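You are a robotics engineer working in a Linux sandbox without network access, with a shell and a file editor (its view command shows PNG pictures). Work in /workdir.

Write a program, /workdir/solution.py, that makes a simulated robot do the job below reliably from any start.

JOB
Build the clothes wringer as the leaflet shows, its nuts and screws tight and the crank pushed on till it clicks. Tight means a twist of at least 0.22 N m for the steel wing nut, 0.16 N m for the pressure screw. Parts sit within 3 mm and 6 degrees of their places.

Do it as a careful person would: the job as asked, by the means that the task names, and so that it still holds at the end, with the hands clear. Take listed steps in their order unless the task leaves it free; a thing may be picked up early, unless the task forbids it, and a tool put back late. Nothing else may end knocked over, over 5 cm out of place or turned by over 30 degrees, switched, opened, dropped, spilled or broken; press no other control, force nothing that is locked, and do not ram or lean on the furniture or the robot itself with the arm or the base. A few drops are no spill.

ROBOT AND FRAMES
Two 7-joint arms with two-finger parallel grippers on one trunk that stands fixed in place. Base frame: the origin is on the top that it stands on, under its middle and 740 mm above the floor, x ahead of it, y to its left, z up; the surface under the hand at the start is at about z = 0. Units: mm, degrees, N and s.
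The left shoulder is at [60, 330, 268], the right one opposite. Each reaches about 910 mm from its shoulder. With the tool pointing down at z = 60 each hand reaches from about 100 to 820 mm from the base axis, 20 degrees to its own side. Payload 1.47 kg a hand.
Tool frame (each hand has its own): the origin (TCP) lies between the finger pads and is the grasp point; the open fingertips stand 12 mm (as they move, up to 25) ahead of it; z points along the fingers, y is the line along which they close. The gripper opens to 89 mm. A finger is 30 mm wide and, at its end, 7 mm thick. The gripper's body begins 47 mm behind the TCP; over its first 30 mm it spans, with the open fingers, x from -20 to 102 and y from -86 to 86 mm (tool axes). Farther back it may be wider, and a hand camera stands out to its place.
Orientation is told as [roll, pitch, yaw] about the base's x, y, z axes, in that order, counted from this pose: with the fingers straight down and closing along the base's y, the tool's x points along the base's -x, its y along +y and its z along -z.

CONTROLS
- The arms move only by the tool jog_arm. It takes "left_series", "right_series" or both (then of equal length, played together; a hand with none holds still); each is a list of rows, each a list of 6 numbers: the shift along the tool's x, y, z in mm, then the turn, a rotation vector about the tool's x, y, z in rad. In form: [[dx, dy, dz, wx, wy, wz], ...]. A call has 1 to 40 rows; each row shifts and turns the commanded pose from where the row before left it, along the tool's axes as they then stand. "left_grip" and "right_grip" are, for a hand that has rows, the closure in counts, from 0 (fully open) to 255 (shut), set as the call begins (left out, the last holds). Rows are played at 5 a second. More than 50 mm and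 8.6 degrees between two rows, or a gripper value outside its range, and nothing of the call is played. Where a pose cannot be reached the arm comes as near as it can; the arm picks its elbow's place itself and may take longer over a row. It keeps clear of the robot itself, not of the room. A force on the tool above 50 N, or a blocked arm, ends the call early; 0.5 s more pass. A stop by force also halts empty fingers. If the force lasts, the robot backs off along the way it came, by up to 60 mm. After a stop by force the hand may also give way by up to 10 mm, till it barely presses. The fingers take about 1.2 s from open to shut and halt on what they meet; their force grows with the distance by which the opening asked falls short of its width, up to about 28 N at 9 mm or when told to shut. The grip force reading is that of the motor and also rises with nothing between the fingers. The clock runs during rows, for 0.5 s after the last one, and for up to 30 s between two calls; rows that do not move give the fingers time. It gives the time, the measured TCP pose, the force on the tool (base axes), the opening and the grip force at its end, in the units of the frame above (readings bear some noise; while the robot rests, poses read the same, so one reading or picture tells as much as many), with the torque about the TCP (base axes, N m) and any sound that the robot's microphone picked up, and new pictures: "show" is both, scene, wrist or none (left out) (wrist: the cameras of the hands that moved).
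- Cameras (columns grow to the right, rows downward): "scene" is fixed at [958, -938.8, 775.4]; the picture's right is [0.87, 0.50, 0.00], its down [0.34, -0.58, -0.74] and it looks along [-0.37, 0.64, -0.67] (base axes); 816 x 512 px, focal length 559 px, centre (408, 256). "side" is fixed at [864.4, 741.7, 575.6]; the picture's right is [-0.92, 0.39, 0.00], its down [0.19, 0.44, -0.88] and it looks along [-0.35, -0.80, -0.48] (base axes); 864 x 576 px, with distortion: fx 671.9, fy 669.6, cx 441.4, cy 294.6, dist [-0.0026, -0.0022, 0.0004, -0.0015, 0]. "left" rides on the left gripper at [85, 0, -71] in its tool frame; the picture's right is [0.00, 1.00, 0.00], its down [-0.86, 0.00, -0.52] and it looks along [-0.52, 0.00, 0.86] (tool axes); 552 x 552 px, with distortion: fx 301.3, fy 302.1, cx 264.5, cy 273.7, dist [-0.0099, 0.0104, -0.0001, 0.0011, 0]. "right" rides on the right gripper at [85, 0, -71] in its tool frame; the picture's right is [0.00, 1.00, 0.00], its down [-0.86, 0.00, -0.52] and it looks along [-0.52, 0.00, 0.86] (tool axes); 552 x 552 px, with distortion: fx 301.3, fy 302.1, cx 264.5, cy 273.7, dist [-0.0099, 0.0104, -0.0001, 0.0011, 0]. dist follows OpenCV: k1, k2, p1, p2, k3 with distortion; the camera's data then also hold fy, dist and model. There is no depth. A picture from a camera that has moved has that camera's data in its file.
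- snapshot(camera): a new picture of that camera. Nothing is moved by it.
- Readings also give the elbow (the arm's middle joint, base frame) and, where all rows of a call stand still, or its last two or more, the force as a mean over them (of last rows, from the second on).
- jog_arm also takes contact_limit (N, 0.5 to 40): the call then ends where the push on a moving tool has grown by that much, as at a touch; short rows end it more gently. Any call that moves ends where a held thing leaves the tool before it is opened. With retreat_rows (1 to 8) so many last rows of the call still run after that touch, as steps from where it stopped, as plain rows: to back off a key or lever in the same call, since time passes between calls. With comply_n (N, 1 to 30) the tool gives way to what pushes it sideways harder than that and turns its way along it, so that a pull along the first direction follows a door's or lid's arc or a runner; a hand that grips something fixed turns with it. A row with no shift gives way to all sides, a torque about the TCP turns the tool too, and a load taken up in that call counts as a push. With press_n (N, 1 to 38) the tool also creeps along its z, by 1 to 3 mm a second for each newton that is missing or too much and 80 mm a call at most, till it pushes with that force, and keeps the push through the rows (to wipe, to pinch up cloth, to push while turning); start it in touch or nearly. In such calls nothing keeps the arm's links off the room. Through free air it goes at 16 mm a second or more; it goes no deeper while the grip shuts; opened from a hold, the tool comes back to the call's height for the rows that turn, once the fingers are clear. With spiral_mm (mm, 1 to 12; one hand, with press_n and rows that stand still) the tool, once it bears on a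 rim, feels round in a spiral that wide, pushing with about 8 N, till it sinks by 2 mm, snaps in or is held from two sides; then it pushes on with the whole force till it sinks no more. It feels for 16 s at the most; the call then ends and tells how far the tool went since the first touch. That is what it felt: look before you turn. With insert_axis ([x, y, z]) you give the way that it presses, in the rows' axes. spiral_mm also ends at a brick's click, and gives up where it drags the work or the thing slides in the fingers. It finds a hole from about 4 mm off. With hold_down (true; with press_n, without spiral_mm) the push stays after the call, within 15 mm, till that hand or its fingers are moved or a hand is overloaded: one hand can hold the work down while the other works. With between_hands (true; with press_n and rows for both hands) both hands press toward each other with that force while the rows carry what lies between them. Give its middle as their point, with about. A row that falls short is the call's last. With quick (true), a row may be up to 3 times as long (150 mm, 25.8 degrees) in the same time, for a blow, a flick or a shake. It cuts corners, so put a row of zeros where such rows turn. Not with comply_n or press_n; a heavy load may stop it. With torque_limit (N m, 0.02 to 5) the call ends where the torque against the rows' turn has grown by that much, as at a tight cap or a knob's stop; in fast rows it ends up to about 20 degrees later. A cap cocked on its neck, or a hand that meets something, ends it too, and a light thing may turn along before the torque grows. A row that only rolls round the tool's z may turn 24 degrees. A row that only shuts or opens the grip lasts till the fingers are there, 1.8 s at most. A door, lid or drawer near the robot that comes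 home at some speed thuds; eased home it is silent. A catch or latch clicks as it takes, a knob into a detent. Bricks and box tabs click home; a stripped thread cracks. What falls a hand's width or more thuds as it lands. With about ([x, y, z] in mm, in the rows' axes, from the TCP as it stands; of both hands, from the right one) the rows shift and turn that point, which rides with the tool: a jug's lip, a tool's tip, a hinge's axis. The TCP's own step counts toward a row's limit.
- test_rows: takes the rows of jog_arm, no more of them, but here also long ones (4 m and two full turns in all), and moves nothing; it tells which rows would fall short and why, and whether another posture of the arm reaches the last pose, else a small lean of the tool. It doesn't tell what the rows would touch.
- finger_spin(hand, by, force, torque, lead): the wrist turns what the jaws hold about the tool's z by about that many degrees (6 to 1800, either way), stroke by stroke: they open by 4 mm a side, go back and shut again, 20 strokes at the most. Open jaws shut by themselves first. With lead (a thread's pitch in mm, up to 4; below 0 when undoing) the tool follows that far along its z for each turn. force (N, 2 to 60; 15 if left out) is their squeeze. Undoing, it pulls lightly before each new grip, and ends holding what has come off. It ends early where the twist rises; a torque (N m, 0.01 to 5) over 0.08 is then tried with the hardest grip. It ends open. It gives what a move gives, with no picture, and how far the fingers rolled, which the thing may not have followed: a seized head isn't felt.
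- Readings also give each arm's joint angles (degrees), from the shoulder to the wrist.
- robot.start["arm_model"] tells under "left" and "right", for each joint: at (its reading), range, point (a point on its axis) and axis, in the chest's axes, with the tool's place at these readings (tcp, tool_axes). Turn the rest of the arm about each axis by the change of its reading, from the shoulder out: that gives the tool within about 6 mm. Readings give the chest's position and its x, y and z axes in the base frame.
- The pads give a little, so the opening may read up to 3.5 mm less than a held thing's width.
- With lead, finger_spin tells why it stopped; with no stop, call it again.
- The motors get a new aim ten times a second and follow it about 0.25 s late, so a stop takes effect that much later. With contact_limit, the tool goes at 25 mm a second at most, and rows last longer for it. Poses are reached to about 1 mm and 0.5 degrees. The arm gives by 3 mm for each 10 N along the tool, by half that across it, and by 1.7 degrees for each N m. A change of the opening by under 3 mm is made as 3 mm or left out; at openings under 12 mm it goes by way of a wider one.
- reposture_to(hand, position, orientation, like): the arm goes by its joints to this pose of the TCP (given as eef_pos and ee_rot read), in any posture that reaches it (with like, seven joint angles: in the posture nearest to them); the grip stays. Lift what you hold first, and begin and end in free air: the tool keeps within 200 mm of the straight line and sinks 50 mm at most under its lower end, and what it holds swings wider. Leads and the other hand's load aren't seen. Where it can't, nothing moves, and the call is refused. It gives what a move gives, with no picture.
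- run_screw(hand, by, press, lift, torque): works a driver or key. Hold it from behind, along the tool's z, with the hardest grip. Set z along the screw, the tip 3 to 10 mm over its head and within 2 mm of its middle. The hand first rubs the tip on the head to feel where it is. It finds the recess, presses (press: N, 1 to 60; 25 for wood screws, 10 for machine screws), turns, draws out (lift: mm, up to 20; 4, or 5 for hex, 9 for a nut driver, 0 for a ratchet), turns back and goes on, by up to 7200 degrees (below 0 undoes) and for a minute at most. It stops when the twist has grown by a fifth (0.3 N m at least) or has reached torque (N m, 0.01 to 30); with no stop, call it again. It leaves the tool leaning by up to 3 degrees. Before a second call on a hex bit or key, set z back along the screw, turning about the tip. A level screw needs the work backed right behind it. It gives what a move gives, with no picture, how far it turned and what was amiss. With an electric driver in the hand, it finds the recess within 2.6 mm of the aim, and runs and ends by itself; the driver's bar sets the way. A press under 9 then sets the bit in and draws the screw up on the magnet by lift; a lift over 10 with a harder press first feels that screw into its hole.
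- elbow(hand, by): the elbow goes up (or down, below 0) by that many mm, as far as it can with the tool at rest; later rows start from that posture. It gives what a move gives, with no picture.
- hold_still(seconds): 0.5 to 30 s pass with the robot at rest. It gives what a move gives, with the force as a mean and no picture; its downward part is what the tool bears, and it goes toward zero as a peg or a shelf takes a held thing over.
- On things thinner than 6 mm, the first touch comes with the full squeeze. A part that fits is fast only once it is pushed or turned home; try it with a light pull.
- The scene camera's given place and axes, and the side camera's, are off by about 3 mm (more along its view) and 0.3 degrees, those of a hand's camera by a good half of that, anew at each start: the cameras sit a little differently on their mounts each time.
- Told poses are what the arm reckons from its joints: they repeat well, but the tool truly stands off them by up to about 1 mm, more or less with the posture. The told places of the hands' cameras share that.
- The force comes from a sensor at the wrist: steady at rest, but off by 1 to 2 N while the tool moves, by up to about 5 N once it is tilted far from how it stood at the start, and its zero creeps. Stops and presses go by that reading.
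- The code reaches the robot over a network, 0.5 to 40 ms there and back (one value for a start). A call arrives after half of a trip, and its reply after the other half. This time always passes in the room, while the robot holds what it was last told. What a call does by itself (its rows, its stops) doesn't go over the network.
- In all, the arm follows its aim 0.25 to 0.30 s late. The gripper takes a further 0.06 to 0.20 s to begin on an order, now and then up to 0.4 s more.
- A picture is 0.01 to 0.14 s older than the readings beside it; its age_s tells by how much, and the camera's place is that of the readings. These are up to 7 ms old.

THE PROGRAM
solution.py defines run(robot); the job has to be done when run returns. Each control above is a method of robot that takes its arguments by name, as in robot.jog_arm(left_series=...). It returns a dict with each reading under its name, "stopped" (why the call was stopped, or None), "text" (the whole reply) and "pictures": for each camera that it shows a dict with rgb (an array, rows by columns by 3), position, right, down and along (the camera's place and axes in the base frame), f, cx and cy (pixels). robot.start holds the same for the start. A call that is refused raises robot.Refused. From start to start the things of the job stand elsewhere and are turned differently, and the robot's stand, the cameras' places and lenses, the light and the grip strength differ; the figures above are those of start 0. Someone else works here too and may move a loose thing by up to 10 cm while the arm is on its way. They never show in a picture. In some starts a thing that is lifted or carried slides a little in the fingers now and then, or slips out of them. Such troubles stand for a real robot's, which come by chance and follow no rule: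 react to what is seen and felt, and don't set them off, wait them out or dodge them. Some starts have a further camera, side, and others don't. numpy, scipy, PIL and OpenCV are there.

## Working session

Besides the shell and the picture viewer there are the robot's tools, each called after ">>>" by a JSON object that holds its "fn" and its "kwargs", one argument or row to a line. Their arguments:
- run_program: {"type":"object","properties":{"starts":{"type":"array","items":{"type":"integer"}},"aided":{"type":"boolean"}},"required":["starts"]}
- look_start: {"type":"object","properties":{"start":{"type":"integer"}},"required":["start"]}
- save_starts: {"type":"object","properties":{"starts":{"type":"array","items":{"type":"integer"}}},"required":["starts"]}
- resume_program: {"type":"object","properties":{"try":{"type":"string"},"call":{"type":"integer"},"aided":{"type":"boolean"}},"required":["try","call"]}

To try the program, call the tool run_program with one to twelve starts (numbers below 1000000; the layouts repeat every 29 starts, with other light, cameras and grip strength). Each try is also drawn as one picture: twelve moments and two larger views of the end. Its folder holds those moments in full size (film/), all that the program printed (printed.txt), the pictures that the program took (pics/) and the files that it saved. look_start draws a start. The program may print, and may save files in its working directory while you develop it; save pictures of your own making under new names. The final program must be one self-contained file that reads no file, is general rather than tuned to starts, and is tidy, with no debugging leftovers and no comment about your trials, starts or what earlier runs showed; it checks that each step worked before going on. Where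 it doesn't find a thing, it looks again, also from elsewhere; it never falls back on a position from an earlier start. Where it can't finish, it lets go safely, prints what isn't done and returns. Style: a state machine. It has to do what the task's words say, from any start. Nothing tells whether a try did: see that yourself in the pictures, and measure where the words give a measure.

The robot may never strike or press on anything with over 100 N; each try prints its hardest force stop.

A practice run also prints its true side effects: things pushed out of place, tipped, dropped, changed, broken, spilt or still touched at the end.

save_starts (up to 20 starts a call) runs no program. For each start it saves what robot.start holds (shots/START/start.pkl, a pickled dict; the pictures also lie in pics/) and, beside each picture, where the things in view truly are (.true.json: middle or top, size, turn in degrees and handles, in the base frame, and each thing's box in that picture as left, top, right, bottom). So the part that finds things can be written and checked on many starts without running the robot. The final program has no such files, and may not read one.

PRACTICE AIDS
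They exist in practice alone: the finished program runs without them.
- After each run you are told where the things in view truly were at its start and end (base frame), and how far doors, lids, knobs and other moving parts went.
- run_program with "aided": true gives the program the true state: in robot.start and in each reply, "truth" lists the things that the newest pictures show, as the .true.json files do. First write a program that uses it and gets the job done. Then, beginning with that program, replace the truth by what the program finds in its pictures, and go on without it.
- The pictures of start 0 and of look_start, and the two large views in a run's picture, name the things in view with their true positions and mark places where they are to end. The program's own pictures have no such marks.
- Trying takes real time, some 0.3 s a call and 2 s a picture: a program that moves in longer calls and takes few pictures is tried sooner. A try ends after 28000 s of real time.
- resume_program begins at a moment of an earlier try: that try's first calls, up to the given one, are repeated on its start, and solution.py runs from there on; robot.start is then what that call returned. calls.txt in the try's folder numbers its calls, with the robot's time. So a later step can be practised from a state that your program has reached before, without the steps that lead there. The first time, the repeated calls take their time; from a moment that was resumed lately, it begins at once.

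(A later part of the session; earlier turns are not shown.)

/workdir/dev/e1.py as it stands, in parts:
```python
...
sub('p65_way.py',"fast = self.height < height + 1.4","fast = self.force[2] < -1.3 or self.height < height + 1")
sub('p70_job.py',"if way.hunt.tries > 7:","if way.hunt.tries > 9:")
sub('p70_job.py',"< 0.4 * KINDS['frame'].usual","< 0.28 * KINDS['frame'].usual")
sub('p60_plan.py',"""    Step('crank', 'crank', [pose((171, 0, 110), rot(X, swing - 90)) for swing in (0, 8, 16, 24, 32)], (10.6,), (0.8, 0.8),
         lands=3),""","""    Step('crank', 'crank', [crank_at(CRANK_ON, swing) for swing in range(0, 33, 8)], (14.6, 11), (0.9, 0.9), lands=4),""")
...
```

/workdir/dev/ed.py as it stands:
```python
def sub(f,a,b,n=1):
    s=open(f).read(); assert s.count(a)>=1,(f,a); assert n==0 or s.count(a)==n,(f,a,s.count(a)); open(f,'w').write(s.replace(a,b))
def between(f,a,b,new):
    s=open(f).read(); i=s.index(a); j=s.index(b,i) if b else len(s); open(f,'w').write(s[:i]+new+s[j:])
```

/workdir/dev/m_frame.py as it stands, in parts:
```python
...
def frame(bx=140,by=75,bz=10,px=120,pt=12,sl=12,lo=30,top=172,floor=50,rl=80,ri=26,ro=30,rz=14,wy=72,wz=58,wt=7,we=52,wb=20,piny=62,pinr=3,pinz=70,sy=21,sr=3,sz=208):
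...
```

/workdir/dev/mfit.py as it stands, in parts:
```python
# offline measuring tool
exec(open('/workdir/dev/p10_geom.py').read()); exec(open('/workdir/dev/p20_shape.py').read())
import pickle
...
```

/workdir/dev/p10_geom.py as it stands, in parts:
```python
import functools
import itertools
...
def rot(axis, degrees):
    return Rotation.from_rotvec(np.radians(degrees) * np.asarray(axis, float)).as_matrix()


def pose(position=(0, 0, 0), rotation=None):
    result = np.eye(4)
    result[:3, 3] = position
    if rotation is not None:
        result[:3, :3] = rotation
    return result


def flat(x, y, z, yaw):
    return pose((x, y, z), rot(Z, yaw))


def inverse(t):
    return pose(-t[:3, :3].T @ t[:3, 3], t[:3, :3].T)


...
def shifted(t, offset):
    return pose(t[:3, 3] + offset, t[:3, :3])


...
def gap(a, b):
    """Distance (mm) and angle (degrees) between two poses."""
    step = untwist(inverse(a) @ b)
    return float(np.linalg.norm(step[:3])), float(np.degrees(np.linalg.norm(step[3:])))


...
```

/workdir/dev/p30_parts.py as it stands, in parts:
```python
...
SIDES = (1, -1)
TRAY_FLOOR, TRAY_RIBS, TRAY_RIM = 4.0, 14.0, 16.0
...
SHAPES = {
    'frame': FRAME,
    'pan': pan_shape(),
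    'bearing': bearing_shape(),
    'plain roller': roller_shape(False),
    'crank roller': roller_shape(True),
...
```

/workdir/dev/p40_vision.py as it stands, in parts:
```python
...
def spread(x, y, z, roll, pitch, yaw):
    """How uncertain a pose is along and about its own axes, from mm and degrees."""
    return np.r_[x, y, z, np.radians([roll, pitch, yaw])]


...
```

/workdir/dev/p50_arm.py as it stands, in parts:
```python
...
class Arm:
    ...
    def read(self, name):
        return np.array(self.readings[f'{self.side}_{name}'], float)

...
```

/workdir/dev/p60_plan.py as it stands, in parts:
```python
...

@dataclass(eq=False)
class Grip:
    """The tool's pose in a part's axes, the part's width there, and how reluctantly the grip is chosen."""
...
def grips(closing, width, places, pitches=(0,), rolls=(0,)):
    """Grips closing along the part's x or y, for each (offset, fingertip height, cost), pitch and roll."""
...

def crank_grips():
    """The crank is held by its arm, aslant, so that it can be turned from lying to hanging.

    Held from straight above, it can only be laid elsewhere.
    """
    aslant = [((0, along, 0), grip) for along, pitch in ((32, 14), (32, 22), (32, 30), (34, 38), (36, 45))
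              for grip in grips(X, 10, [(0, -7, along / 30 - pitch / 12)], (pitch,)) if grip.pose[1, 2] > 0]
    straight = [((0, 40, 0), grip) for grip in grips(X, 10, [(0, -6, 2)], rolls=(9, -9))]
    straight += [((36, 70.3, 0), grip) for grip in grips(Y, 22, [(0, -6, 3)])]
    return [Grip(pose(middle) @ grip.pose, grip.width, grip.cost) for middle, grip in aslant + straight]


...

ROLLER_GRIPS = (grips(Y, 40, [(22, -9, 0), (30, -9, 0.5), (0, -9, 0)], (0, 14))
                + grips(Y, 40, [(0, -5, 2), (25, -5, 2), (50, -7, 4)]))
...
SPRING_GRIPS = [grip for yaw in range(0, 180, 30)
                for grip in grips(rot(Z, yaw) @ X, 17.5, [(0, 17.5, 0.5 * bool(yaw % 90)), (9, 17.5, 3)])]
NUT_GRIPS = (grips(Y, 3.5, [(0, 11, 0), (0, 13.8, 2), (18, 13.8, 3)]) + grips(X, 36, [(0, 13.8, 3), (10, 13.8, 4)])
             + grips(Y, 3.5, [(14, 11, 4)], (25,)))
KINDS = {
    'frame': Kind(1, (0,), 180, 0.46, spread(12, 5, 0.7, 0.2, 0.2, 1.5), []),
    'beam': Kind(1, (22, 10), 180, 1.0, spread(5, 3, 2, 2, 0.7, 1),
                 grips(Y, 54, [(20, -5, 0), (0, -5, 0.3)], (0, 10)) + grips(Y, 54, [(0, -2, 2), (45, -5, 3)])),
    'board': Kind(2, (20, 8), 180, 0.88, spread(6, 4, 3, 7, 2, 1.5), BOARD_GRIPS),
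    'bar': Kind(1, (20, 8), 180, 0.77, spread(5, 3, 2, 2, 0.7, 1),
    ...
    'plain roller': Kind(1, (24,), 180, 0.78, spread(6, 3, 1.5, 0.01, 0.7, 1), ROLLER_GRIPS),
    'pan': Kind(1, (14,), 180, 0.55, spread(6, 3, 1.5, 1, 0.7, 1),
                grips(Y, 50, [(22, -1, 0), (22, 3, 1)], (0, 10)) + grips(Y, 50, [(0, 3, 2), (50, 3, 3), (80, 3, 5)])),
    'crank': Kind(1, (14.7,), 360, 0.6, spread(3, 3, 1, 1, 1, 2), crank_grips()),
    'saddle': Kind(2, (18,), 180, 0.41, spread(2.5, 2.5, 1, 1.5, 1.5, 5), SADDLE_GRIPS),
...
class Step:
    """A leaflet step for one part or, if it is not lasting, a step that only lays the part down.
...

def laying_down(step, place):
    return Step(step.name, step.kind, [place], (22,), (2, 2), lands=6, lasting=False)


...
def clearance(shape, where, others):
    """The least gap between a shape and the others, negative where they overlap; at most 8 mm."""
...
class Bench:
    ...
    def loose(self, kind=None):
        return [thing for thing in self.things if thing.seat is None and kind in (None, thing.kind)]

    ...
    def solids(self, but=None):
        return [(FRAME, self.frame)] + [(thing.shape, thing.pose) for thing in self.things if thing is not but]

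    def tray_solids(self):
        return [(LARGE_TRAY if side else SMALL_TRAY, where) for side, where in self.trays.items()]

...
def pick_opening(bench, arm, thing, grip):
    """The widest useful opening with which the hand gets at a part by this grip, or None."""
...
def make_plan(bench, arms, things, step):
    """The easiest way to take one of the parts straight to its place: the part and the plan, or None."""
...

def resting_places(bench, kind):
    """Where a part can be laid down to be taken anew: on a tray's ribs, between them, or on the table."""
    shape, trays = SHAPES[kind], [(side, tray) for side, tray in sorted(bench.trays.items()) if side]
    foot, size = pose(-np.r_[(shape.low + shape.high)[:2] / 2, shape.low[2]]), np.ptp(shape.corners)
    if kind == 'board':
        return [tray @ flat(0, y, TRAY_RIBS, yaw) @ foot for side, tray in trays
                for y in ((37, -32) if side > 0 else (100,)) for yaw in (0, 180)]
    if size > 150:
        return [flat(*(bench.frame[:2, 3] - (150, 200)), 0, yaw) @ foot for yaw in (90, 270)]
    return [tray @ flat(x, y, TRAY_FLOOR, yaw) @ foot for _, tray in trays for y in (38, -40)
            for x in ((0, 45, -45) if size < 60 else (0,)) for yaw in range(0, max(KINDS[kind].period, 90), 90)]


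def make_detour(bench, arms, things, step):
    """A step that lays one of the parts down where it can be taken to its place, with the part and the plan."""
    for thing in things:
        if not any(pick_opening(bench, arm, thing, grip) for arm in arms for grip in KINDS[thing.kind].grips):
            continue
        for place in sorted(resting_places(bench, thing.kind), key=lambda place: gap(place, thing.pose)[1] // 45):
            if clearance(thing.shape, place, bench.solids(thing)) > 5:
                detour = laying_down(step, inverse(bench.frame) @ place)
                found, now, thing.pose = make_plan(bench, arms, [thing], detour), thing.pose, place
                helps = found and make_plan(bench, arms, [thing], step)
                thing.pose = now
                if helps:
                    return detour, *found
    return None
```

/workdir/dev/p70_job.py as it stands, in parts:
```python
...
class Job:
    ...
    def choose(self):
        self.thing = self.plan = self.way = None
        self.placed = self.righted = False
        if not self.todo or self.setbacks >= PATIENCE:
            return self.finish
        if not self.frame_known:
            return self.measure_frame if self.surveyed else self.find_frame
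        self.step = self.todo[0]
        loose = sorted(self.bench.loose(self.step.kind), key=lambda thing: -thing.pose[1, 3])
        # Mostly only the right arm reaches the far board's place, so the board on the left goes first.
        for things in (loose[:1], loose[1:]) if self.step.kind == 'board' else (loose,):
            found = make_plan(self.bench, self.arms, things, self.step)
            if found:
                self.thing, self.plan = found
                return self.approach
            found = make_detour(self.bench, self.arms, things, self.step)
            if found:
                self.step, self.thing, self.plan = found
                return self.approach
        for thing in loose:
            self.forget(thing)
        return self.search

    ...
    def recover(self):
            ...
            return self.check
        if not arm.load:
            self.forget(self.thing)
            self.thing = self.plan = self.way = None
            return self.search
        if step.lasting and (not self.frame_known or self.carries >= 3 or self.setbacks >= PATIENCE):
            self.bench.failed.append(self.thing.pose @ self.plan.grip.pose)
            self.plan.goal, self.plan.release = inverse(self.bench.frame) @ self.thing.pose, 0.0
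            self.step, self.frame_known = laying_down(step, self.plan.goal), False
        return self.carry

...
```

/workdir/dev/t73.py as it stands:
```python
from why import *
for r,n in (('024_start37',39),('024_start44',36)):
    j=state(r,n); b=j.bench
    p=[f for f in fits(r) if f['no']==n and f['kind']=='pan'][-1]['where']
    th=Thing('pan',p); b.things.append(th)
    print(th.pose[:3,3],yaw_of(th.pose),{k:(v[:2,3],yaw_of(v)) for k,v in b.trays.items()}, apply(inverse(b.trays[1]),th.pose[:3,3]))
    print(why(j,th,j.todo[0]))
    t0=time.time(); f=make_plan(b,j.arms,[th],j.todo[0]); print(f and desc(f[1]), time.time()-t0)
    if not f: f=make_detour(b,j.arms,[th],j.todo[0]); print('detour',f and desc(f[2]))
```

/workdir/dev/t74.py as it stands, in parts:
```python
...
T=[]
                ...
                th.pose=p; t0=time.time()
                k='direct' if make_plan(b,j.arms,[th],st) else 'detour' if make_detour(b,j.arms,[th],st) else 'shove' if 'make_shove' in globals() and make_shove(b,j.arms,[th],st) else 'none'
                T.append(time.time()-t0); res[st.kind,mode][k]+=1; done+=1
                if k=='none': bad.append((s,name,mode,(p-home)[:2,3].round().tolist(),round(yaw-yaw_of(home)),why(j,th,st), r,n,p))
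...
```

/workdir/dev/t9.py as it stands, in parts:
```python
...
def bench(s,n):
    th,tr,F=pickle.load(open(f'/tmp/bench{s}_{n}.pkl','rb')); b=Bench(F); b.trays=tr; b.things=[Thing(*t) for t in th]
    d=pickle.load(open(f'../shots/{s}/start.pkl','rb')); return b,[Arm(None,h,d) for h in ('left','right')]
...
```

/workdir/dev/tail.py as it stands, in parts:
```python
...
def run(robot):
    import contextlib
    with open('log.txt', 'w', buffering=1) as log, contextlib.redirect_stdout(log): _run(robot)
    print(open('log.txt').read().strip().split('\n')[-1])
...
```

View /workdir/pics/m.png

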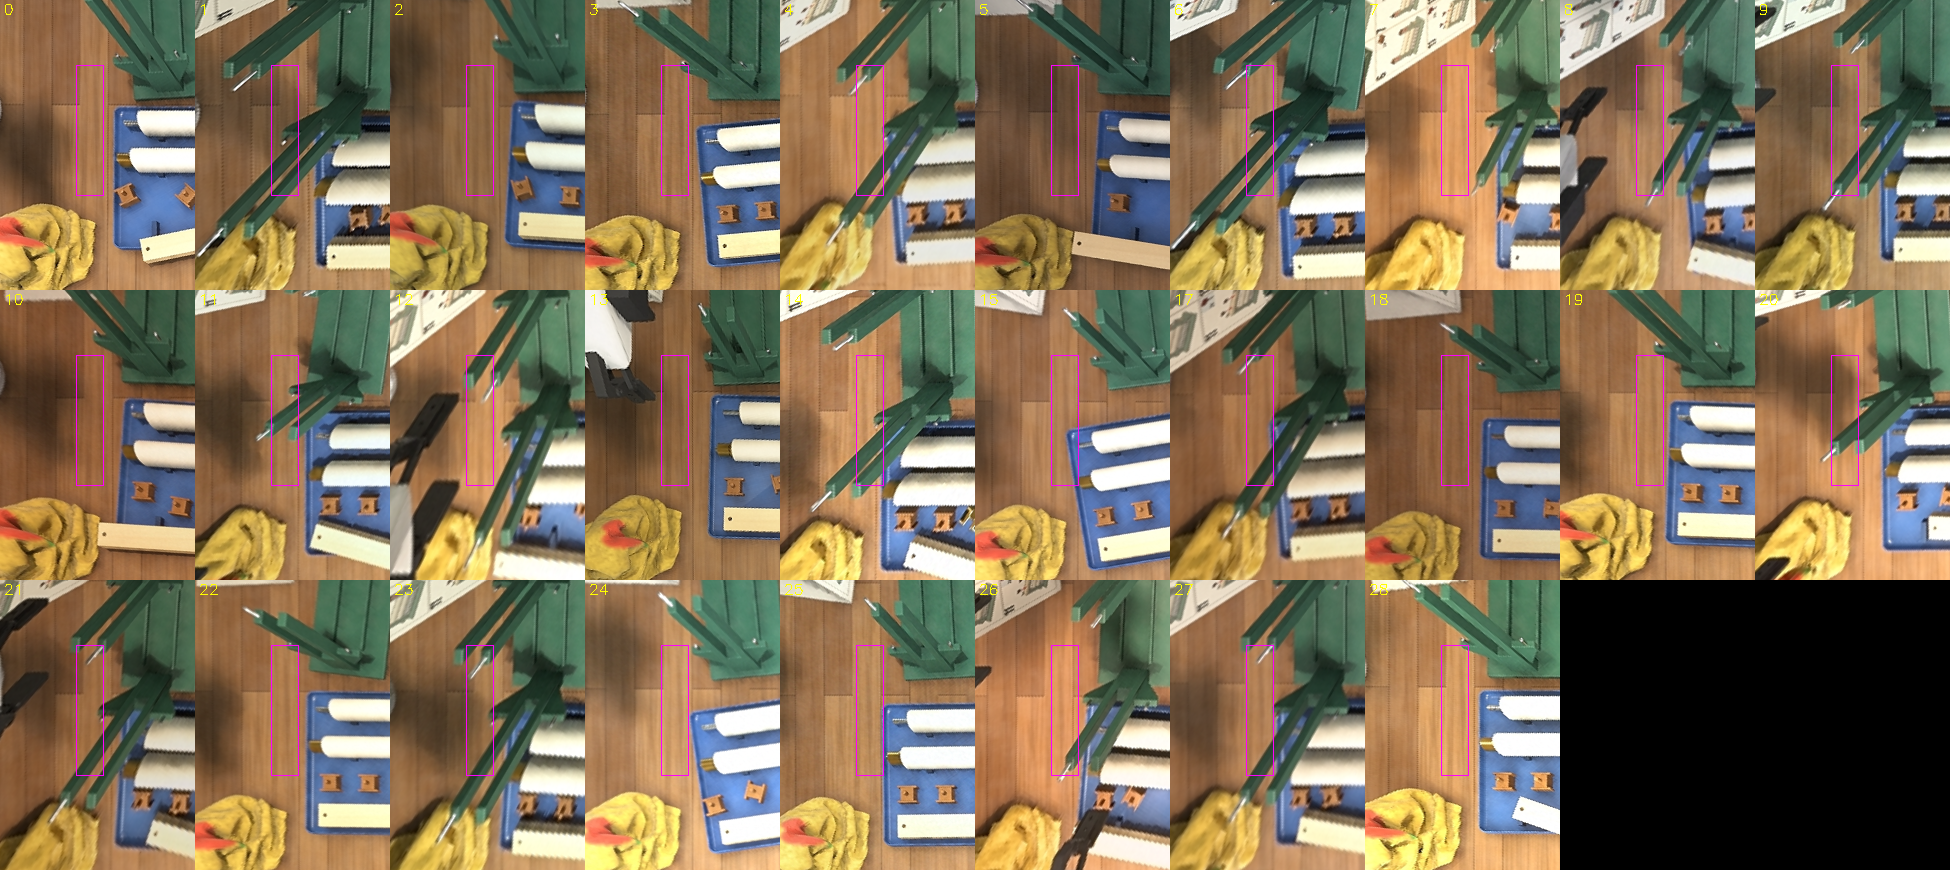

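```bash
cd /workdir/dev; cp -r /workdir/dev /workdir/dev_bak_024; python - <<'EOF'
from ed import *
f='p60_plan.py'
sub(f,'''def crank_grips():''','''def about(middles, found):
    """The same grips about other middles."""
    return [Grip(pose(middle) @ grip.pose, grip.width, grip.cost) for middle in middles for grip in found]


def crank_grips():''',1)
between(f,'''    aslant = [((0, along, 0), grip)''','''@dataclass
class Kind''','''    aslant = [grip for along, pitch in ((32, 14), (32, 22), (32, 30), (34, 38), (36, 45))
              for grip in about([(0, along, 0)], grips(X, 10, [(0, -7, along / 30 - pitch / 12)], (pitch,)))]
    return ([grip for grip in aslant if grip.pose[1, 2] > 0]
            + about([(0, 40, 0)], grips(X, 10, [(0, -6, 2)], rolls=(9, -9)))
            + about([(36, 70.3, 0)], grips(Y, 22, [(0, -6, 3)])))


''')
sub(f,'''ROLLER_GRIPS = (''','''PAN_GRIPS = (grips(Y, 50, [(22, -1, 0), (22, 3.5, 1)], (0, 10)) + grips(Y, 50, [(0, 3.5, 2), (50, 3.5, 3)])
             + about([(0, side * 23.8, 0) for side in SIDES], grips(Y, 1.5, [(15, 0, 4), (15, 3.5, 5), (55, 3.5, 7)])))
ROLLER_GRIPS = (''',1)
sub(f,'''    'pan': Kind(1, (14,), 180, 0.55, spread(6, 3, 1.5, 1, 0.7, 1),
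                grips(Y, 50, [(22, -1, 0), (22, 3, 1)], (0, 10)) + grips(Y, 50, [(0, 3, 2), (50, 3, 3), (80, 3, 5)])),
''','''    'pan': Kind(1, (14,), 180, 0.55, spread(6, 3, 1.5, 1, 0.7, 1), PAN_GRIPS),
''',1)
sub(f,'''                for grip in grips(rot(Z, yaw) @ X, 17.5, [(0, 17.5, 0.5 * bool(yaw % 90)), (9, 17.5, 3)])]''',
'''                for grip in grips(rot(Z, yaw) @ X, 17.5, [(0, 17.5, 0.5 * bool(yaw % 90)), (9, 17.5, 3)])
                + grips(rot(Z, yaw) @ X, 17.5, [(10, 13, 3)], (25,))]''',1)
sub(f,'''def laying_down(step, place):
    return Step(step.name, step.kind, [place], (22,), (2, 2), lands=6, lasting=False)''','''def laying_down(kind, place):
    return Step(kind, kind, [place], (22,), (2, 2), lands=6, lasting=False)''',1)
s=open(f).read(); i=s.index('def resting_places')
s=s[:i]+'''def resting_places(bench, kind):
    """Where a part can be laid down to be taken anew: on a tray's ribs or floor, or on the table."""
    shape, trays = SHAPES[kind], [(side, tray) for side, tray in sorted(bench.trays.items()) if side]
    foot, size = pose(-np.r_[(shape.low + shape.high)[:2] / 2, shape.low[2]]), np.ptp(shape.corners)
    yaws = (90, 270) if size > 150 else range(0, max(KINDS[kind].period, 90), 90)
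    places = [flat(*(bench.frame[:2, 3] - (back, 200)), 0, yaw) for back in (150, 185) for yaw in yaws]
    if kind == 'board':
        places = [tray @ flat(0, y, TRAY_RIBS, yaw) for side, tray in trays
                  for y in ((37, -32) if side > 0 else (100,)) for yaw in (0, 180)] + places
    elif size < 150:
        places = [tray @ flat(x, y, TRAY_FLOOR, yaw) for _, tray in trays for y in (38, -40)
                  for x in ((0, 45, -45) if size < 60 else (0,)) for yaw in yaws] + places
    return [place @ foot for place in places if clearance(shape, shifted(place @ foot, Z), bench.tray_solids()) > 0]


@contextlib.contextmanager
def supposing(thing, where):
    now, thing.pose = thing.pose, where
    yield
    thing.pose = now


def can_take(bench, arms, thing):
    return any(pick_opening(bench, arm, thing, grip) for arm in arms for grip in KINDS[thing.kind].grips)


def lay_aside(bench, arms, thing, helps):
    """A step that lays a part down where that helps, with the part and the plan; or None."""
    for place in sorted(resting_places(bench, thing.kind), key=lambda place: gap(place, thing.pose)[1] // 45):
        if clearance(thing.shape, place, bench.solids(thing)) > 5:
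            step = laying_down(thing.kind, inverse(bench.frame) @ place)
            found = make_plan(bench, arms, [thing], step)
            with supposing(thing, place):
                if found and helps():
                    return step, *found
    return None


def make_detour(bench, arms, things, step):
    """Lays one of the parts where it can be taken to its place, or else a neighbour out of the hand's way."""
    for thing in things:
        found = can_take(bench, arms, thing) and lay_aside(
            bench, arms, thing, lambda: make_plan(bench, arms, [thing], step))
        if found:
            return found
    for thing, other in itertools.product(things, bench.loose()):
        if other is not thing and other.kind != 'screw' and gap(thing.pose, other.pose)[0] < 160:
            with supposing(other, shifted(other.pose, -Z * 500)):
                hinders = can_take(bench, arms, thing)
            found = hinders and not can_take(bench, arms, thing) and lay_aside(
                bench, arms, other, lambda: can_take(bench, arms, thing))
            if found:
                return found
    return None
'''
open(f,'w').write(s)
sub('p10_geom.py','import functools','import contextlib\nimport functools',1)
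sub('p70_job.py','laying_down(step, self.plan.goal)','laying_down(step.kind, self.plan.goal)',1)
sub('p70_job.py','''                self.step, self.thing, self.plan = found
''','''                self.step, self.thing, self.plan = found
                self.setbacks += 1
''',1)
EOF
python - <<'EOF'
s=open('/workdir/dev/t74.py').read()
a=s.index("                k='direct' if"); b=s.index("                T.append")
s=s[:a]+'''                k=solve(j,th,st)\n'''+s[b:]
s=s.replace("T=[]","""T=[]
def solve(j,th,st):
    b=j.bench; saved=[(t,t.pose) for t in b.things]; k=''
    for _ in range(3):
        if make_plan(b,j.arms,[th],st): break
        f=make_detour(b,j.arms,[th],st)
        if not f: k='none'; break
        k+='S' if f[1] is th else 'N'; f[1].pose=b.frame@f[0].goals[0]
    else: k='none'
    for t,p in saved: t.pose=p
    return k or 'direct'""",1)
open('/workdir/dev/t74.py','w').write(s)
EOF
python t73.py; S="drip pan,right bearing,left bearing,plain roller,right spring,left spring,pressure bar,top beam"; (timeout 560 python t74.py 0 2 "$S" 2 > /tmp/o0 2>&1 &  timeout 560 python t74.py 1 2 "$S" 2 > /tmp/o1 2>&1; wait); cat /tmp/o0 /tmp/o1 | cut -c1-230
```

```text
[513.09 198.87  13.98] -0.49238495311965497 {1: (array([517.89, 304.16]), 1.0230301618576052), 0: (array([637.07, -11.87]), 0.6030911803245543), -1: (array([ 538.13, -328.81]), -175.32862186431888)} [  -6.69 -105.19   13.98]
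{'l:solve': 4, 'l:wind': 13, 'l:tray': 8, 'l:links': 11, 'l:OK': 4, 'l:OK-nogoal': 14, 'r:tray': 14, 'r:far': 26, 'r:OK-nogoal': 10, 'r:OK': 2, 'r:frame+tray': 2}
l g[-22.   0.  26.] lean0 c1.0 op64 tip0 rel0.0 0.13594436645507812
[470.74  -0.93  14.  ] -0.18666483013848378 {1: (array([525.4 , 105.19]), 0.0), 0: (array([ 641.4 , -205.81]), 0.0), -1: (array([ 506.17, -541.53]), -170.6253547668457)} [ -54.67 -106.12   14.  ]
{'l:frame+tray': 8, 'l:links': 24, 'l:frame': 10, 'l:OK-nogoal': 10, 'l:OK': 2, 'r:frame+tray': 22, 'r:frame': 16, 'r:OK-nogoal': 10, 'r:OK': 4, 'r:tray': 2}
r g[-15.  24.  24.] lean0 c4.0 op16 tip0 rel0.0 0.5186259746551514
```

```bash
cd /workdir/dev; pgrep -af t74; cat /tmp/o0 /tmp/o1 | cut -c1-230; grep -n "def lay_aside\|def about\|PAN_GRIPS" p60_plan.py
```

```text
25:def about(middles, found):
57:PAN_GRIPS = (grips(Y, 50, [(22, -1, 0), (22, 3.5, 1)], (0, 10)) + grips(Y, 50, [(0, 3.5, 2), (50, 3.5, 3)])
81:    'pan': Kind(1, (14,), 180, 0.55, spread(6, 3, 1.5, 1, 0.7, 1), PAN_GRIPS),
472:def lay_aside(bench, arms, thing, helps):
```

```bash
cd /workdir/dev; wc -l p*.py; cat build.py; cat x2.py; cat fz.sh
```

```text
    75 p10_geom.py
   146 p20_shape.py
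   144 p30_parts.py
   270 p40_vision.py
   228 p50_arm.py
   499 p60_plan.py
   192 p65_way.py
   536 p70_job.py
  2090 total
import sys,glob,argparse
a=argparse.ArgumentParser(); a.add_argument('--resume'); a.add_argument('--stop'); a.add_argument('--first'); a.add_argument('--extra'); a.add_argument('--skip',type=int,default=0); a.add_argument('--final',action='store_true'); a=a.parse_args()
src='\n\n'.join(open(f).read().strip('\n')+'\n' for f in sorted(glob.glob('/workdir/dev/p[0-9][0-9]_*.py')))
if not a.final:
    res=None
    if a.resume: r,c=a.resume.split(':'); res=f'/workdir/runs/{r}/s{int(c):04d}.pkl'; open(res)
    src+=f"\nRESUME={res!r}; STOP={tuple(a.stop.split(':')) if a.stop else None!r}; FIRST={a.first!r}; SKIP={a.skip}\n"
    src+="STATES='wake find_frame survey choose search approach take carry insert try_beside thread tighten let_go grip_anew hang_crank rub_board measure_frame press_crank check recover finish give_up put_down'.split()\n"
    if a.extra: src+='\n'+open('/workdir/dev/'+a.extra).read()
    src+=open('/workdir/dev/tail.py').read()
compile(src,'solution.py','exec'); open('/workdir/solution.py','w').write(src); print(len(src.split('\n')),'lines')
import os
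START = int(os.getcwd().split('start')[-1].split('_')[0]) if 'start' in os.getcwd() else 0
CR = 'bearing roller board crank'
SUB = {26: CR, 13: 'bearing roller crank', 0: 'board', 1: 'board', 3: 'board', 9: 'board'}
T_MAX = 800
def EXTRA(job):
    job.todo = [s for s in STEPS if s.kind.split()[-1] in SUB.get(START, 'board').split()]
_choose = Job.choose
HOOK = dict(mf=False)
def _ch(s):
    if s.todo and s.todo[0].kind == 'board' and not any(t.kind == 'bar' and t.seat is not None for t in s.bench.things):
        have = [t.kind for t in s.bench.things if t.seat is not None]
        s.bench.things += [Thing(t.kind, s.bench.frame @ t.goals[0], t.goals[0]) for t in STEPS if t.kind in ('crank roller', 'bar', 'beam') and t.kind not in have]
    if s.todo and s.todo[0].kind == 'crank' and START == 13 and not HOOK['mf']:
        HOOK['mf'] = True; s.frame_known = False; HOOK['old'] = s.bench.frame
        s.bench.set_frame(s.bench.frame @ flat(5, -6, 0, 2))
    elif 'old' in HOOK:
        print('    MEASURED minus old', untwist(inverse(HOOK.pop('old')) @ s.bench.frame) * [1, 1, 1, 57.3, 57.3, 57.3])
    return _choose(s)
Job.choose = _ch
_insert = Job.insert
def _ins(s):
    if s.step.kind == 'board' and s.step.lasting and START in (0, 1, 3, 9) and (s.step.name) not in HOOK:
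        HOOK[s.step.name] = 1
        w = s.way; a = {0: 1.0, 1: -1.0, 3: 1.3, 9: -1.3}[START]
        d = np.array([0, a, a * (1 if START in (0, 1) else -1)])
        w.wanted = w.wanted + d; w.asked = w.asked + d
        w.line_up(s.step.rims[0] + 2)
        w.descend(0)
        return s.let_go
    return _insert(s)
Job.insert = _ins
for seed in $*; do for s in 1 5; do (o=$(timeout 280 python fake.py $s 0.0${seed:0:1} $seed 2>&1 | tail -1; grep -A32 Traceback /tmp/fake_start$s/log.txt | tail -6; grep -c Setback /tmp/fake_start$s/log.txt; grep -o "\] [a-z_]*:" /tmp/fake_start$s/log.txt | sort | uniq -c | tr -d '\n]' | tr -s ' '); echo "$o" ) & done; wait; done
```

```bash
cd /workdir/dev; cat p10_geom.py p20_shape.py p30_parts.py
```

```text
import contextlib
import functools
import itertools
import re
from dataclasses import dataclass

import cv2
import numpy as np
from scipy import fft
from scipy.spatial.transform import Rotation

X, Y, Z = np.eye(3)
DOWN = np.diag([-1.0, 1.0, -1.0])


# ---------------------------------------------------------------- poses

def rot(axis, degrees):
    return Rotation.from_rotvec(np.radians(degrees) * np.asarray(axis, float)).as_matrix()


def pose(position=(0, 0, 0), rotation=None):
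    result = np.eye(4)
    result[:3, 3] = position
    if rotation is not None:
        result[:3, :3] = rotation
    return result


def flat(x, y, z, yaw):
    return pose((x, y, z), rot(Z, yaw))


def inverse(t):
    return pose(-t[:3, :3].T @ t[:3, 3], t[:3, :3].T)


def apply(t, points):
    return np.asarray(points, float) @ t[:3, :3].T + t[:3, 3]


def shifted(t, offset):
    return pose(t[:3, 3] + offset, t[:3, :3])


def twist(step):
    """The pose for a small shift (mm) and turn (rad)."""
    return pose(step[:3], Rotation.from_rotvec(step[3:]).as_matrix())


def untwist(t):
    return np.r_[t[:3, 3], Rotation.from_matrix(t[:3, :3]).as_rotvec()]


def yaw_of(t):
    return float(np.degrees(np.arctan2(t[1, 0], t[0, 0])))


def tilt_of(t):
    return float(np.degrees(np.arccos(np.clip(t[2, 2], -1, 1))))


def wrap(degrees, period=360.0):
    return (degrees + period / 2) % period - period / 2


def gap(a, b):
    """Distance (mm) and angle (degrees) between two poses."""
    step = untwist(inverse(a) @ b)
    return float(np.linalg.norm(step[:3])), float(np.degrees(np.linalg.norm(step[3:])))


def unit(v):
    v = np.asarray(v, float)
    return v / np.maximum(np.linalg.norm(v, axis=-1, keepdims=True), 1e-9)
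# ---------------------------------------------------------------- solid models

class Prism:
    """A convex outline, drawn in the two axes that follow `axis`, pulled out along it."""

    def __init__(self, outline, axis, low, high, paint=None):
        outline = np.asarray(outline, float)
        side = np.roll(outline, -1, 0) - outline
        if np.sum(outline[:, 0] * side[:, 1] - outline[:, 1] * side[:, 0]) < 0:
            outline = outline[::-1]
            side = np.roll(outline, -1, 0) - outline
        self.along, self.across = np.eye(3)[axis], np.eye(3)[[(axis + 1) % 3, (axis + 2) % 3]]
        self.low, self.high, self.paint = min(low, high), max(low, high), paint
        self.ring = outline @ self.across
        self.walls = unit(np.c_[side[:, 1], -side[:, 0]]) @ self.across
        self.normals = np.vstack([self.walls, -self.along, self.along])
        self.offsets = np.r_[np.sum(self.walls * self.ring, 1), -self.low, self.high]
        self.corners = np.vstack([self.ring + self.along * self.low, self.ring + self.along * self.high])

    def edges(self, spacing):
        """Rows of a point, the piece of edge that it stands for and the normals of the faces that meet there."""
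        count = len(self.ring)
        for i in range(count):
            j = (i + 1) % count
            yield self.line(i, i + count, self.walls[i - 1], self.walls[i], spacing)
            yield self.line(i, j, self.walls[i], -self.along, spacing)
            yield self.line(i + count, j + count, self.walls[i], self.along, spacing)

    def line(self, i, j, first, second, spacing):
        a, b = self.corners[i], self.corners[j]
        length = np.linalg.norm(b - a)
        count = max(1, int(round(length / min(spacing, max(length / 5, 1.5)))))
        points = a + np.outer((np.arange(count) + 0.5) / count, b - a)
        return np.hstack([points, np.tile(np.r_[(b - a) / count, first, second], (count, 1))])

    def outline(self, eye, spacing):
        return np.zeros((0, 12))

    def inner(self):
        """Points well inside, more of them in a larger solid."""
        middle, size = self.corners.mean(0), np.sort(np.ptp(self.corners, axis=0))
        count = int(np.clip(size[1] * size[2] / 120, 2, 40))
        mix = np.random.default_rng(0).dirichlet(np.full(len(self.corners), 1.5 / len(self.corners)), count)
        return middle + 0.7 * (mix @ self.corners - middle)


class Cylinder(Prism):
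    def __init__(self, centre, radius, axis, low, high, paint=None, rims=(True, True)):
        angles = np.arange(16) * np.pi / 8
        super().__init__(np.asarray(centre) + radius * np.c_[np.cos(angles), np.sin(angles)], axis, low, high, paint)
        self.centre, self.radius, self.rims = np.asarray(centre, float) @ self.across, radius, rims

    def edges(self, spacing):
        for height, sign, shown in zip((self.low, self.high), (-1, 1), self.rims):
            if shown:
                yield circle(self.centre + self.along * height, self.radius, self.along * sign, self.across)

    def outline(self, eye, spacing):
        """The two lines along which the round wall turns away from the eye."""
        toward = eye - self.centre - self.along * (eye @ self.along)
        sine = min(self.radius / max(np.linalg.norm(toward), 1e-6), 0.999)
        toward = unit(toward)
        length = self.high - self.low
        count = max(2, int(round(length / min(spacing, max(length / 5, 1.5)))))
        heights = self.low + (np.arange(count) + 0.5) / count * length
        rows = []
        for sign in (-1, 1):
            out = toward * sine + sign * np.cross(self.along, toward) * np.sqrt(1 - sine ** 2)
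            points = self.centre + out * self.radius + np.outer(heights, self.along)
            rows.append(np.hstack([points, np.tile(np.r_[self.along * length / count, out, toward], (count, 1))]))
        return np.vstack(rows)


def circle(centre, radius, normal, across, hole=False):
    count = int(np.clip(radius * 3, 12, 24))
    angles = (np.arange(count) + 0.5) * 2 * np.pi / count
    out = np.c_[np.cos(angles), np.sin(angles)] @ across
    face = np.tile(normal, (count, 1))
    pieces = np.cross(face, out) * 2 * np.pi * radius / count
    return np.hstack([centre + radius * out, pieces, face if hole else out, face])


def box(xs, ys, zs, paint=None):
    return Prism([(xs[0], ys[0]), (xs[1], ys[0]), (xs[1], ys[1]), (xs[0], ys[1])], 2, zs[0], zs[1], paint)


def hole(x, y, z, radius, facing=1):
    return circle(np.array([x, y, z], float), radius, Z * facing, np.eye(3)[:2], hole=True)


def ring_of(paint, radius, z):
    return [(paint, rot(Z, angle) @ (radius, 0, z)) for angle in range(30, 360, 60)]


class Shape:
    """A union of convex solids, with points along its true edges, which may be rounded, and spots of paint."""

    def __init__(self, solids, marks=(), spacing=8.0, rounding=0.0, spots=()):
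        self.solids, self.spacing, self.rounding = solids, spacing, rounding
        self.normals = np.vstack([s.normals for s in self.solids])
        self.offsets = np.concatenate([s.offsets for s in self.solids])
        self.starts = np.cumsum([0] + [len(s.offsets) for s in self.solids[:-1]])
        self.corners = np.vstack([s.corners for s in self.solids])
        self.low, self.high = self.corners.min(0), self.corners.max(0)
        rows = np.vstack([edge for s in solids for edge in s.edges(spacing)])
        self.skin = np.vstack([self.corners, rows[:, :3]] + [s.outline(eye, spacing)[:, :3] for s in solids
                                                            for eye in 1e4 * np.eye(3)])
        filled = sum(self.contains(rows[:, :3] + 0.4 * (a * rows[:, 6:9] + b * rows[:, 9:]), 0.0).astype(int)
                     for a, b in ((1, 1), (1, -1), (-1, 1)))
        concave = filled == 2
        rows[concave, 6:] = np.tile(rows[concave, 6:9], 2)
        self.rows = np.vstack([rows[filled % 2 == 0], *marks])
        painted = [(s.paint, point) for s in solids if s.paint for point in s.inner()] + list(spots)
        self.paints = np.array([paint for paint, _ in painted])
        self.inner = np.array([point for _, point in painted]).reshape(-1, 3)

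    def depth(self, points):
        """How far each point lies outside the shape, by the nearest face plane; negative inside."""
        return np.maximum.reduceat(points @ self.normals.T - self.offsets, self.starts, axis=1).min(1)

    def contains(self, points, margin):
        return self.depth(points) < margin

    def blocks(self, eye, points, margin=-0.25):
        """Whether the shape, grown by the margin, stands between the eye and each point."""
        rate = (points - eye) @ self.normals.T
        room = self.offsets + margin - self.normals @ eye
        cross = room / np.where(np.abs(rate) < 1e-9, 1e-9, rate)
        enter = np.maximum.reduceat(np.where(rate <= -1e-9, cross, 0.0), self.starts, axis=1)
        leave = np.minimum.reduceat(np.where(rate > -1e-9, cross, 1.0), self.starts, axis=1)
        return (enter < np.minimum(leave, 1.0)).any(1)

    def seen(self, eye):
        """Points and tangents of the edges that face an eye given in the shape's own axes."""
        rows = np.vstack([self.rows] + [s.outline(eye, self.spacing) for s in self.solids])
        points, tangents, first, second = np.split(rows, 4, axis=1)
        sight, middle = unit(eye - points), first + second
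        facing = np.c_[np.sum(sight * first, 1), np.sum(sight * second, 1)]
        grazed = unit(np.cross(tangents, sight))
        grazed *= np.sign(np.sum(grazed * middle, 1, keepdims=True))
        inset = np.where(facing.min(1, keepdims=True) > 0.2, unit(middle), grazed)
        inset -= middle / (1 + np.sum(first * second, 1, keepdims=True))
        inset[(np.arange(len(rows)) >= len(self.rows)) | np.all(first == second, 1)] = 0
        shown = facing.max(1) > 0.08
        shown[shown] = ~self.blocks(eye, points[shown])
        return (points + self.rounding * inset)[shown], tangents[shown]
# ---------------------------------------------------------------- the kit

POST = 118.0
SIDES = (1, -1)
TRAY_FLOOR, TRAY_RIBS, TRAY_RIM = 4.0, 14.0, 16.0


def frame_shape():
    solids = [box((-140, 140), (-75, 75), (0, 12), 'green')]
    for end in SIDES:
        thick = (end * POST - 12, end * POST + 12)
        solids += [box((-90, 90), (end * 27, end * 31), (12, 16), 'green'),
                   box(thick, (-13, 13), (12, 56), 'green'),
                   Cylinder((end * POST, -end * 20), 3, 2, 184, 208)]
        for side in SIDES:
            wing = [(side * 27, 72), (side * 68, 72), (side * 68, 65), (side * 27, 25)]
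            solids += [box(thick, (side * 13, side * 27), (12, 184), 'green'),
                       Prism(wing, 0, end * POST - 6, end * POST + 6, 'green'),
                       Cylinder((end * POST, side * 53), 2.5, 2, 72, 82)]
    return Shape(solids, rounding=1.8)


def pan_shape():
    walls = [box((-104, 104), (side * 23.1, side * 24.6), (-10, 10), 'grey') for side in SIDES]
    walls += [box((side * 102.5, side * 104), (-23.1, 23.1), (-10, 10), 'grey') for side in SIDES]
    return Shape(walls + [box((-102.5, 102.5), (-23.1, 23.1), (-10, -8.5), 'grey')], rounding=0.5)


def bearing_shape():
    solids = [box((-12.8, 12.8), (-6, 6), (-10, -0.7), 'brass')]
    for side in SIDES:
        solids.append(box((-12.8, 12.8), (side * 6, side * 12.2), (-10, 10), 'brass'))
        for end in SIDES:
            solids.append(box((end * 12.8, end * 16.5), (side * 6, side * 19), (-6.5, 10), 'brass'))
        solids.append(box((side * 12.8, side * 16.5), (-6, 6), (-6.5, -0.7), 'brass'))
    return Shape(solids, spacing=3, rounding=1.3)


def saddle_shape():
    flanges = [box((end * 12.8, end * 16.5), (-19, 19), (-10, 0.3), 'brown') for end in SIDES]
    return Shape([box((-12.8, 12.8), (-12.4, 12.4), (-14, 0.3), 'brown'), Cylinder((0, 0), 4, 2, 0.3, 13, 'brown')]
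                 + flanges, spacing=3, rounding=0.8)


def roller_shape(cranked):
    solids = [Cylinder((0, 0), 20, 0, -100, 100, 'white')]
    for end in SIDES:
        if cranked:
            solids += [Cylinder((0, 0), 14, 0, end * 100, end * 104.5, 'brass'),
                       Cylinder((0, 0), 12.2, 0, end * 107, end * 129, 'brass')]
        solids.append(Cylinder((0, 0), 5, 0, end * 100, 163 if cranked and end > 0 else end * 136))
    return Shape(solids, rounding=2.5)


def plank_shape(half_width, half_height, holes):
    marks = [hole(x, y, side * half_height, radius, side) for x, y, radius in holes for side in SIDES]
    return Shape([box((-130, 130), (-half_width, half_width), (-half_height, half_height), 'wood')], marks)


def bar_shape():
    tongues = [box((end * 105, end * 130), (-12.4, 12.4), (-6, 6), 'green') for end in SIDES]
    return Shape([box((-105, 105), (-16, 16), (-6, 6), 'green')] + tongues)


def spring_shape():
    return Shape([Cylinder((0, 0), 8.4, 2, 0, 24)], [hole(0, 0, 23, 5.9), hole(0, 0, 1, 5.9, -1)], 3, 1.5,
                 ring_of('dark', 3.3, 22.5) + ring_of('steel', 7.2, 23))


def nut_shape():
    wings = [Prism([(3, side * 8), (12, side * 18), (19, side * 18), (19, side * 13), (8, side * 5)], 1, -1.75, 1.75)
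             for side in SIDES]
    spots = [('steel', (side * x, 0, x + 2)) for side in SIDES for x in (10, 12, 14, 16)]
    return Shape([Cylinder((0, 0), 8, 2, 0, 8)] + wings, [hole(0, 0, 8, 3)], 2, spots=spots + ring_of('steel', 5.5, 8))


def screw_shape():
    return Shape([box((-18, 18), (-3.7, 3.7), (32, 50), 'red'), Cylinder((0, 0), 8, 2, 24.5, 32, 'red'),
                  Cylinder((0, 0), 4, 2, 0, 24.5)], spacing=3, rounding=1.0)


def crank_shape():
    return Shape([Cylinder((0, 0), 10.6, 0, -18.6, 6.3, 'green'), box((-5, 5), (10, 75.3), (-5, 5), 'green'),
                  Cylinder((70.3, 0), 11, 0, 5.5, 66, 'orange')], spacing=4)


def tray_shape(x, y, ribs=()):
    walls = [box((-x, x), (side * (y - 4.5), side * y), (0, TRAY_RIM)) for side in SIDES]
    walls += [box((side * (x - 4.5), side * x), (-y, y), (0, TRAY_RIM)) for side in SIDES]
    return Shape(walls + [box((-x, x), (-y, y), (0, TRAY_FLOOR)), *ribs])


FRAME = frame_shape()
LARGE_TRAY = tray_shape(165, 140, [box((end * 80, end * 88), (87, 129), (0, TRAY_RIBS)) for end in SIDES])
SMALL_TRAY = tray_shape(62, 144.5)
SHAPES = {
    'frame': FRAME,
    'pan': pan_shape(),
    'bearing': bearing_shape(),
    'plain roller': roller_shape(False),
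    'crank roller': roller_shape(True),
    'saddle': saddle_shape(),
    'spring': spring_shape(),
    'bar': bar_shape(),
    'beam': plank_shape(27, 8, [(end * POST, -end * 20, 3.5) for end in SIDES] + [(end * 58, 0, 4.2) for end in SIDES]),
    'nut': nut_shape(),
    'screw': screw_shape(),
    'board': plank_shape(22, 6, [(end * POST, 0, 3.6) for end in SIDES]),
    'crank': crank_shape(),
}


# ---------------------------------------------------------------- the hand

CAMERA = pose((85, 0, -71), np.array([[0, 1, 0], [-0.8557, 0, -0.5175], [-0.5175, 0, 0.8557]]).T)


def fingertip(opening):
    """How far the fingertips stand ahead of the tool's origin."""
    return float(np.sqrt(55 ** 2 - (opening / 2 - 9) ** 2) - 30.04)


def closure(opening):
    return int(round(np.interp(opening, (0, 3.2, 7.6, 16, 26, 36.8, 46.8, 58, 68, 78.8, 88.8),
                               (255, 245, 230, 210, 180, 150, 120, 90, 60, 30, 0))))


@functools.lru_cache(maxsize=None)
def hand_shape(opening, whole=True):
    """The gripper at an opening in whole mm; if not whole, only as much as its own camera sees."""
    tip, pad = fingertip(opening), opening / 2
    knuckle = np.interp(opening, (0, 33, 44, 89), (53, 67, 70.5, 87))
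    solids = [box((-28, 28), (-48, 48), (-85, -45)) if whole else box((-24, 24), (-90, 90), (-85, -49.5))]
    for side in SIDES:
        link = [(side * pad, tip - 40), (side * (pad + 22), tip - 40), (side * (pad + 30), tip - 55), (0, -50)]
        solids += [box((-15.5, 15.5), (side * pad, side * (pad + 7)), (tip - 11, tip)),
                   box((-15.5, 15.5), (side * pad, side * (pad + 14)), (tip - 40, tip - 11)),
                   Prism(link[:3] + [(side * min(pad + 4, 20), -47)], 0, -15, 15),
                   box((-8, 8), (side * 30, side * knuckle), (tip - 78, tip - 58))]
    if whole:
        solids += [box((-37, 37), (-48, 48), (-120, -85)), Cylinder((0, 0), 46, 2, -285, -120),
                   box((-57, -31), (-16, 16), (-118, -80)), box((75, 112), (-13, 13), (-96, -62)),
                   box((28, 75), (-13, 13), (-110, -80))]
    return Shape(solids)
```

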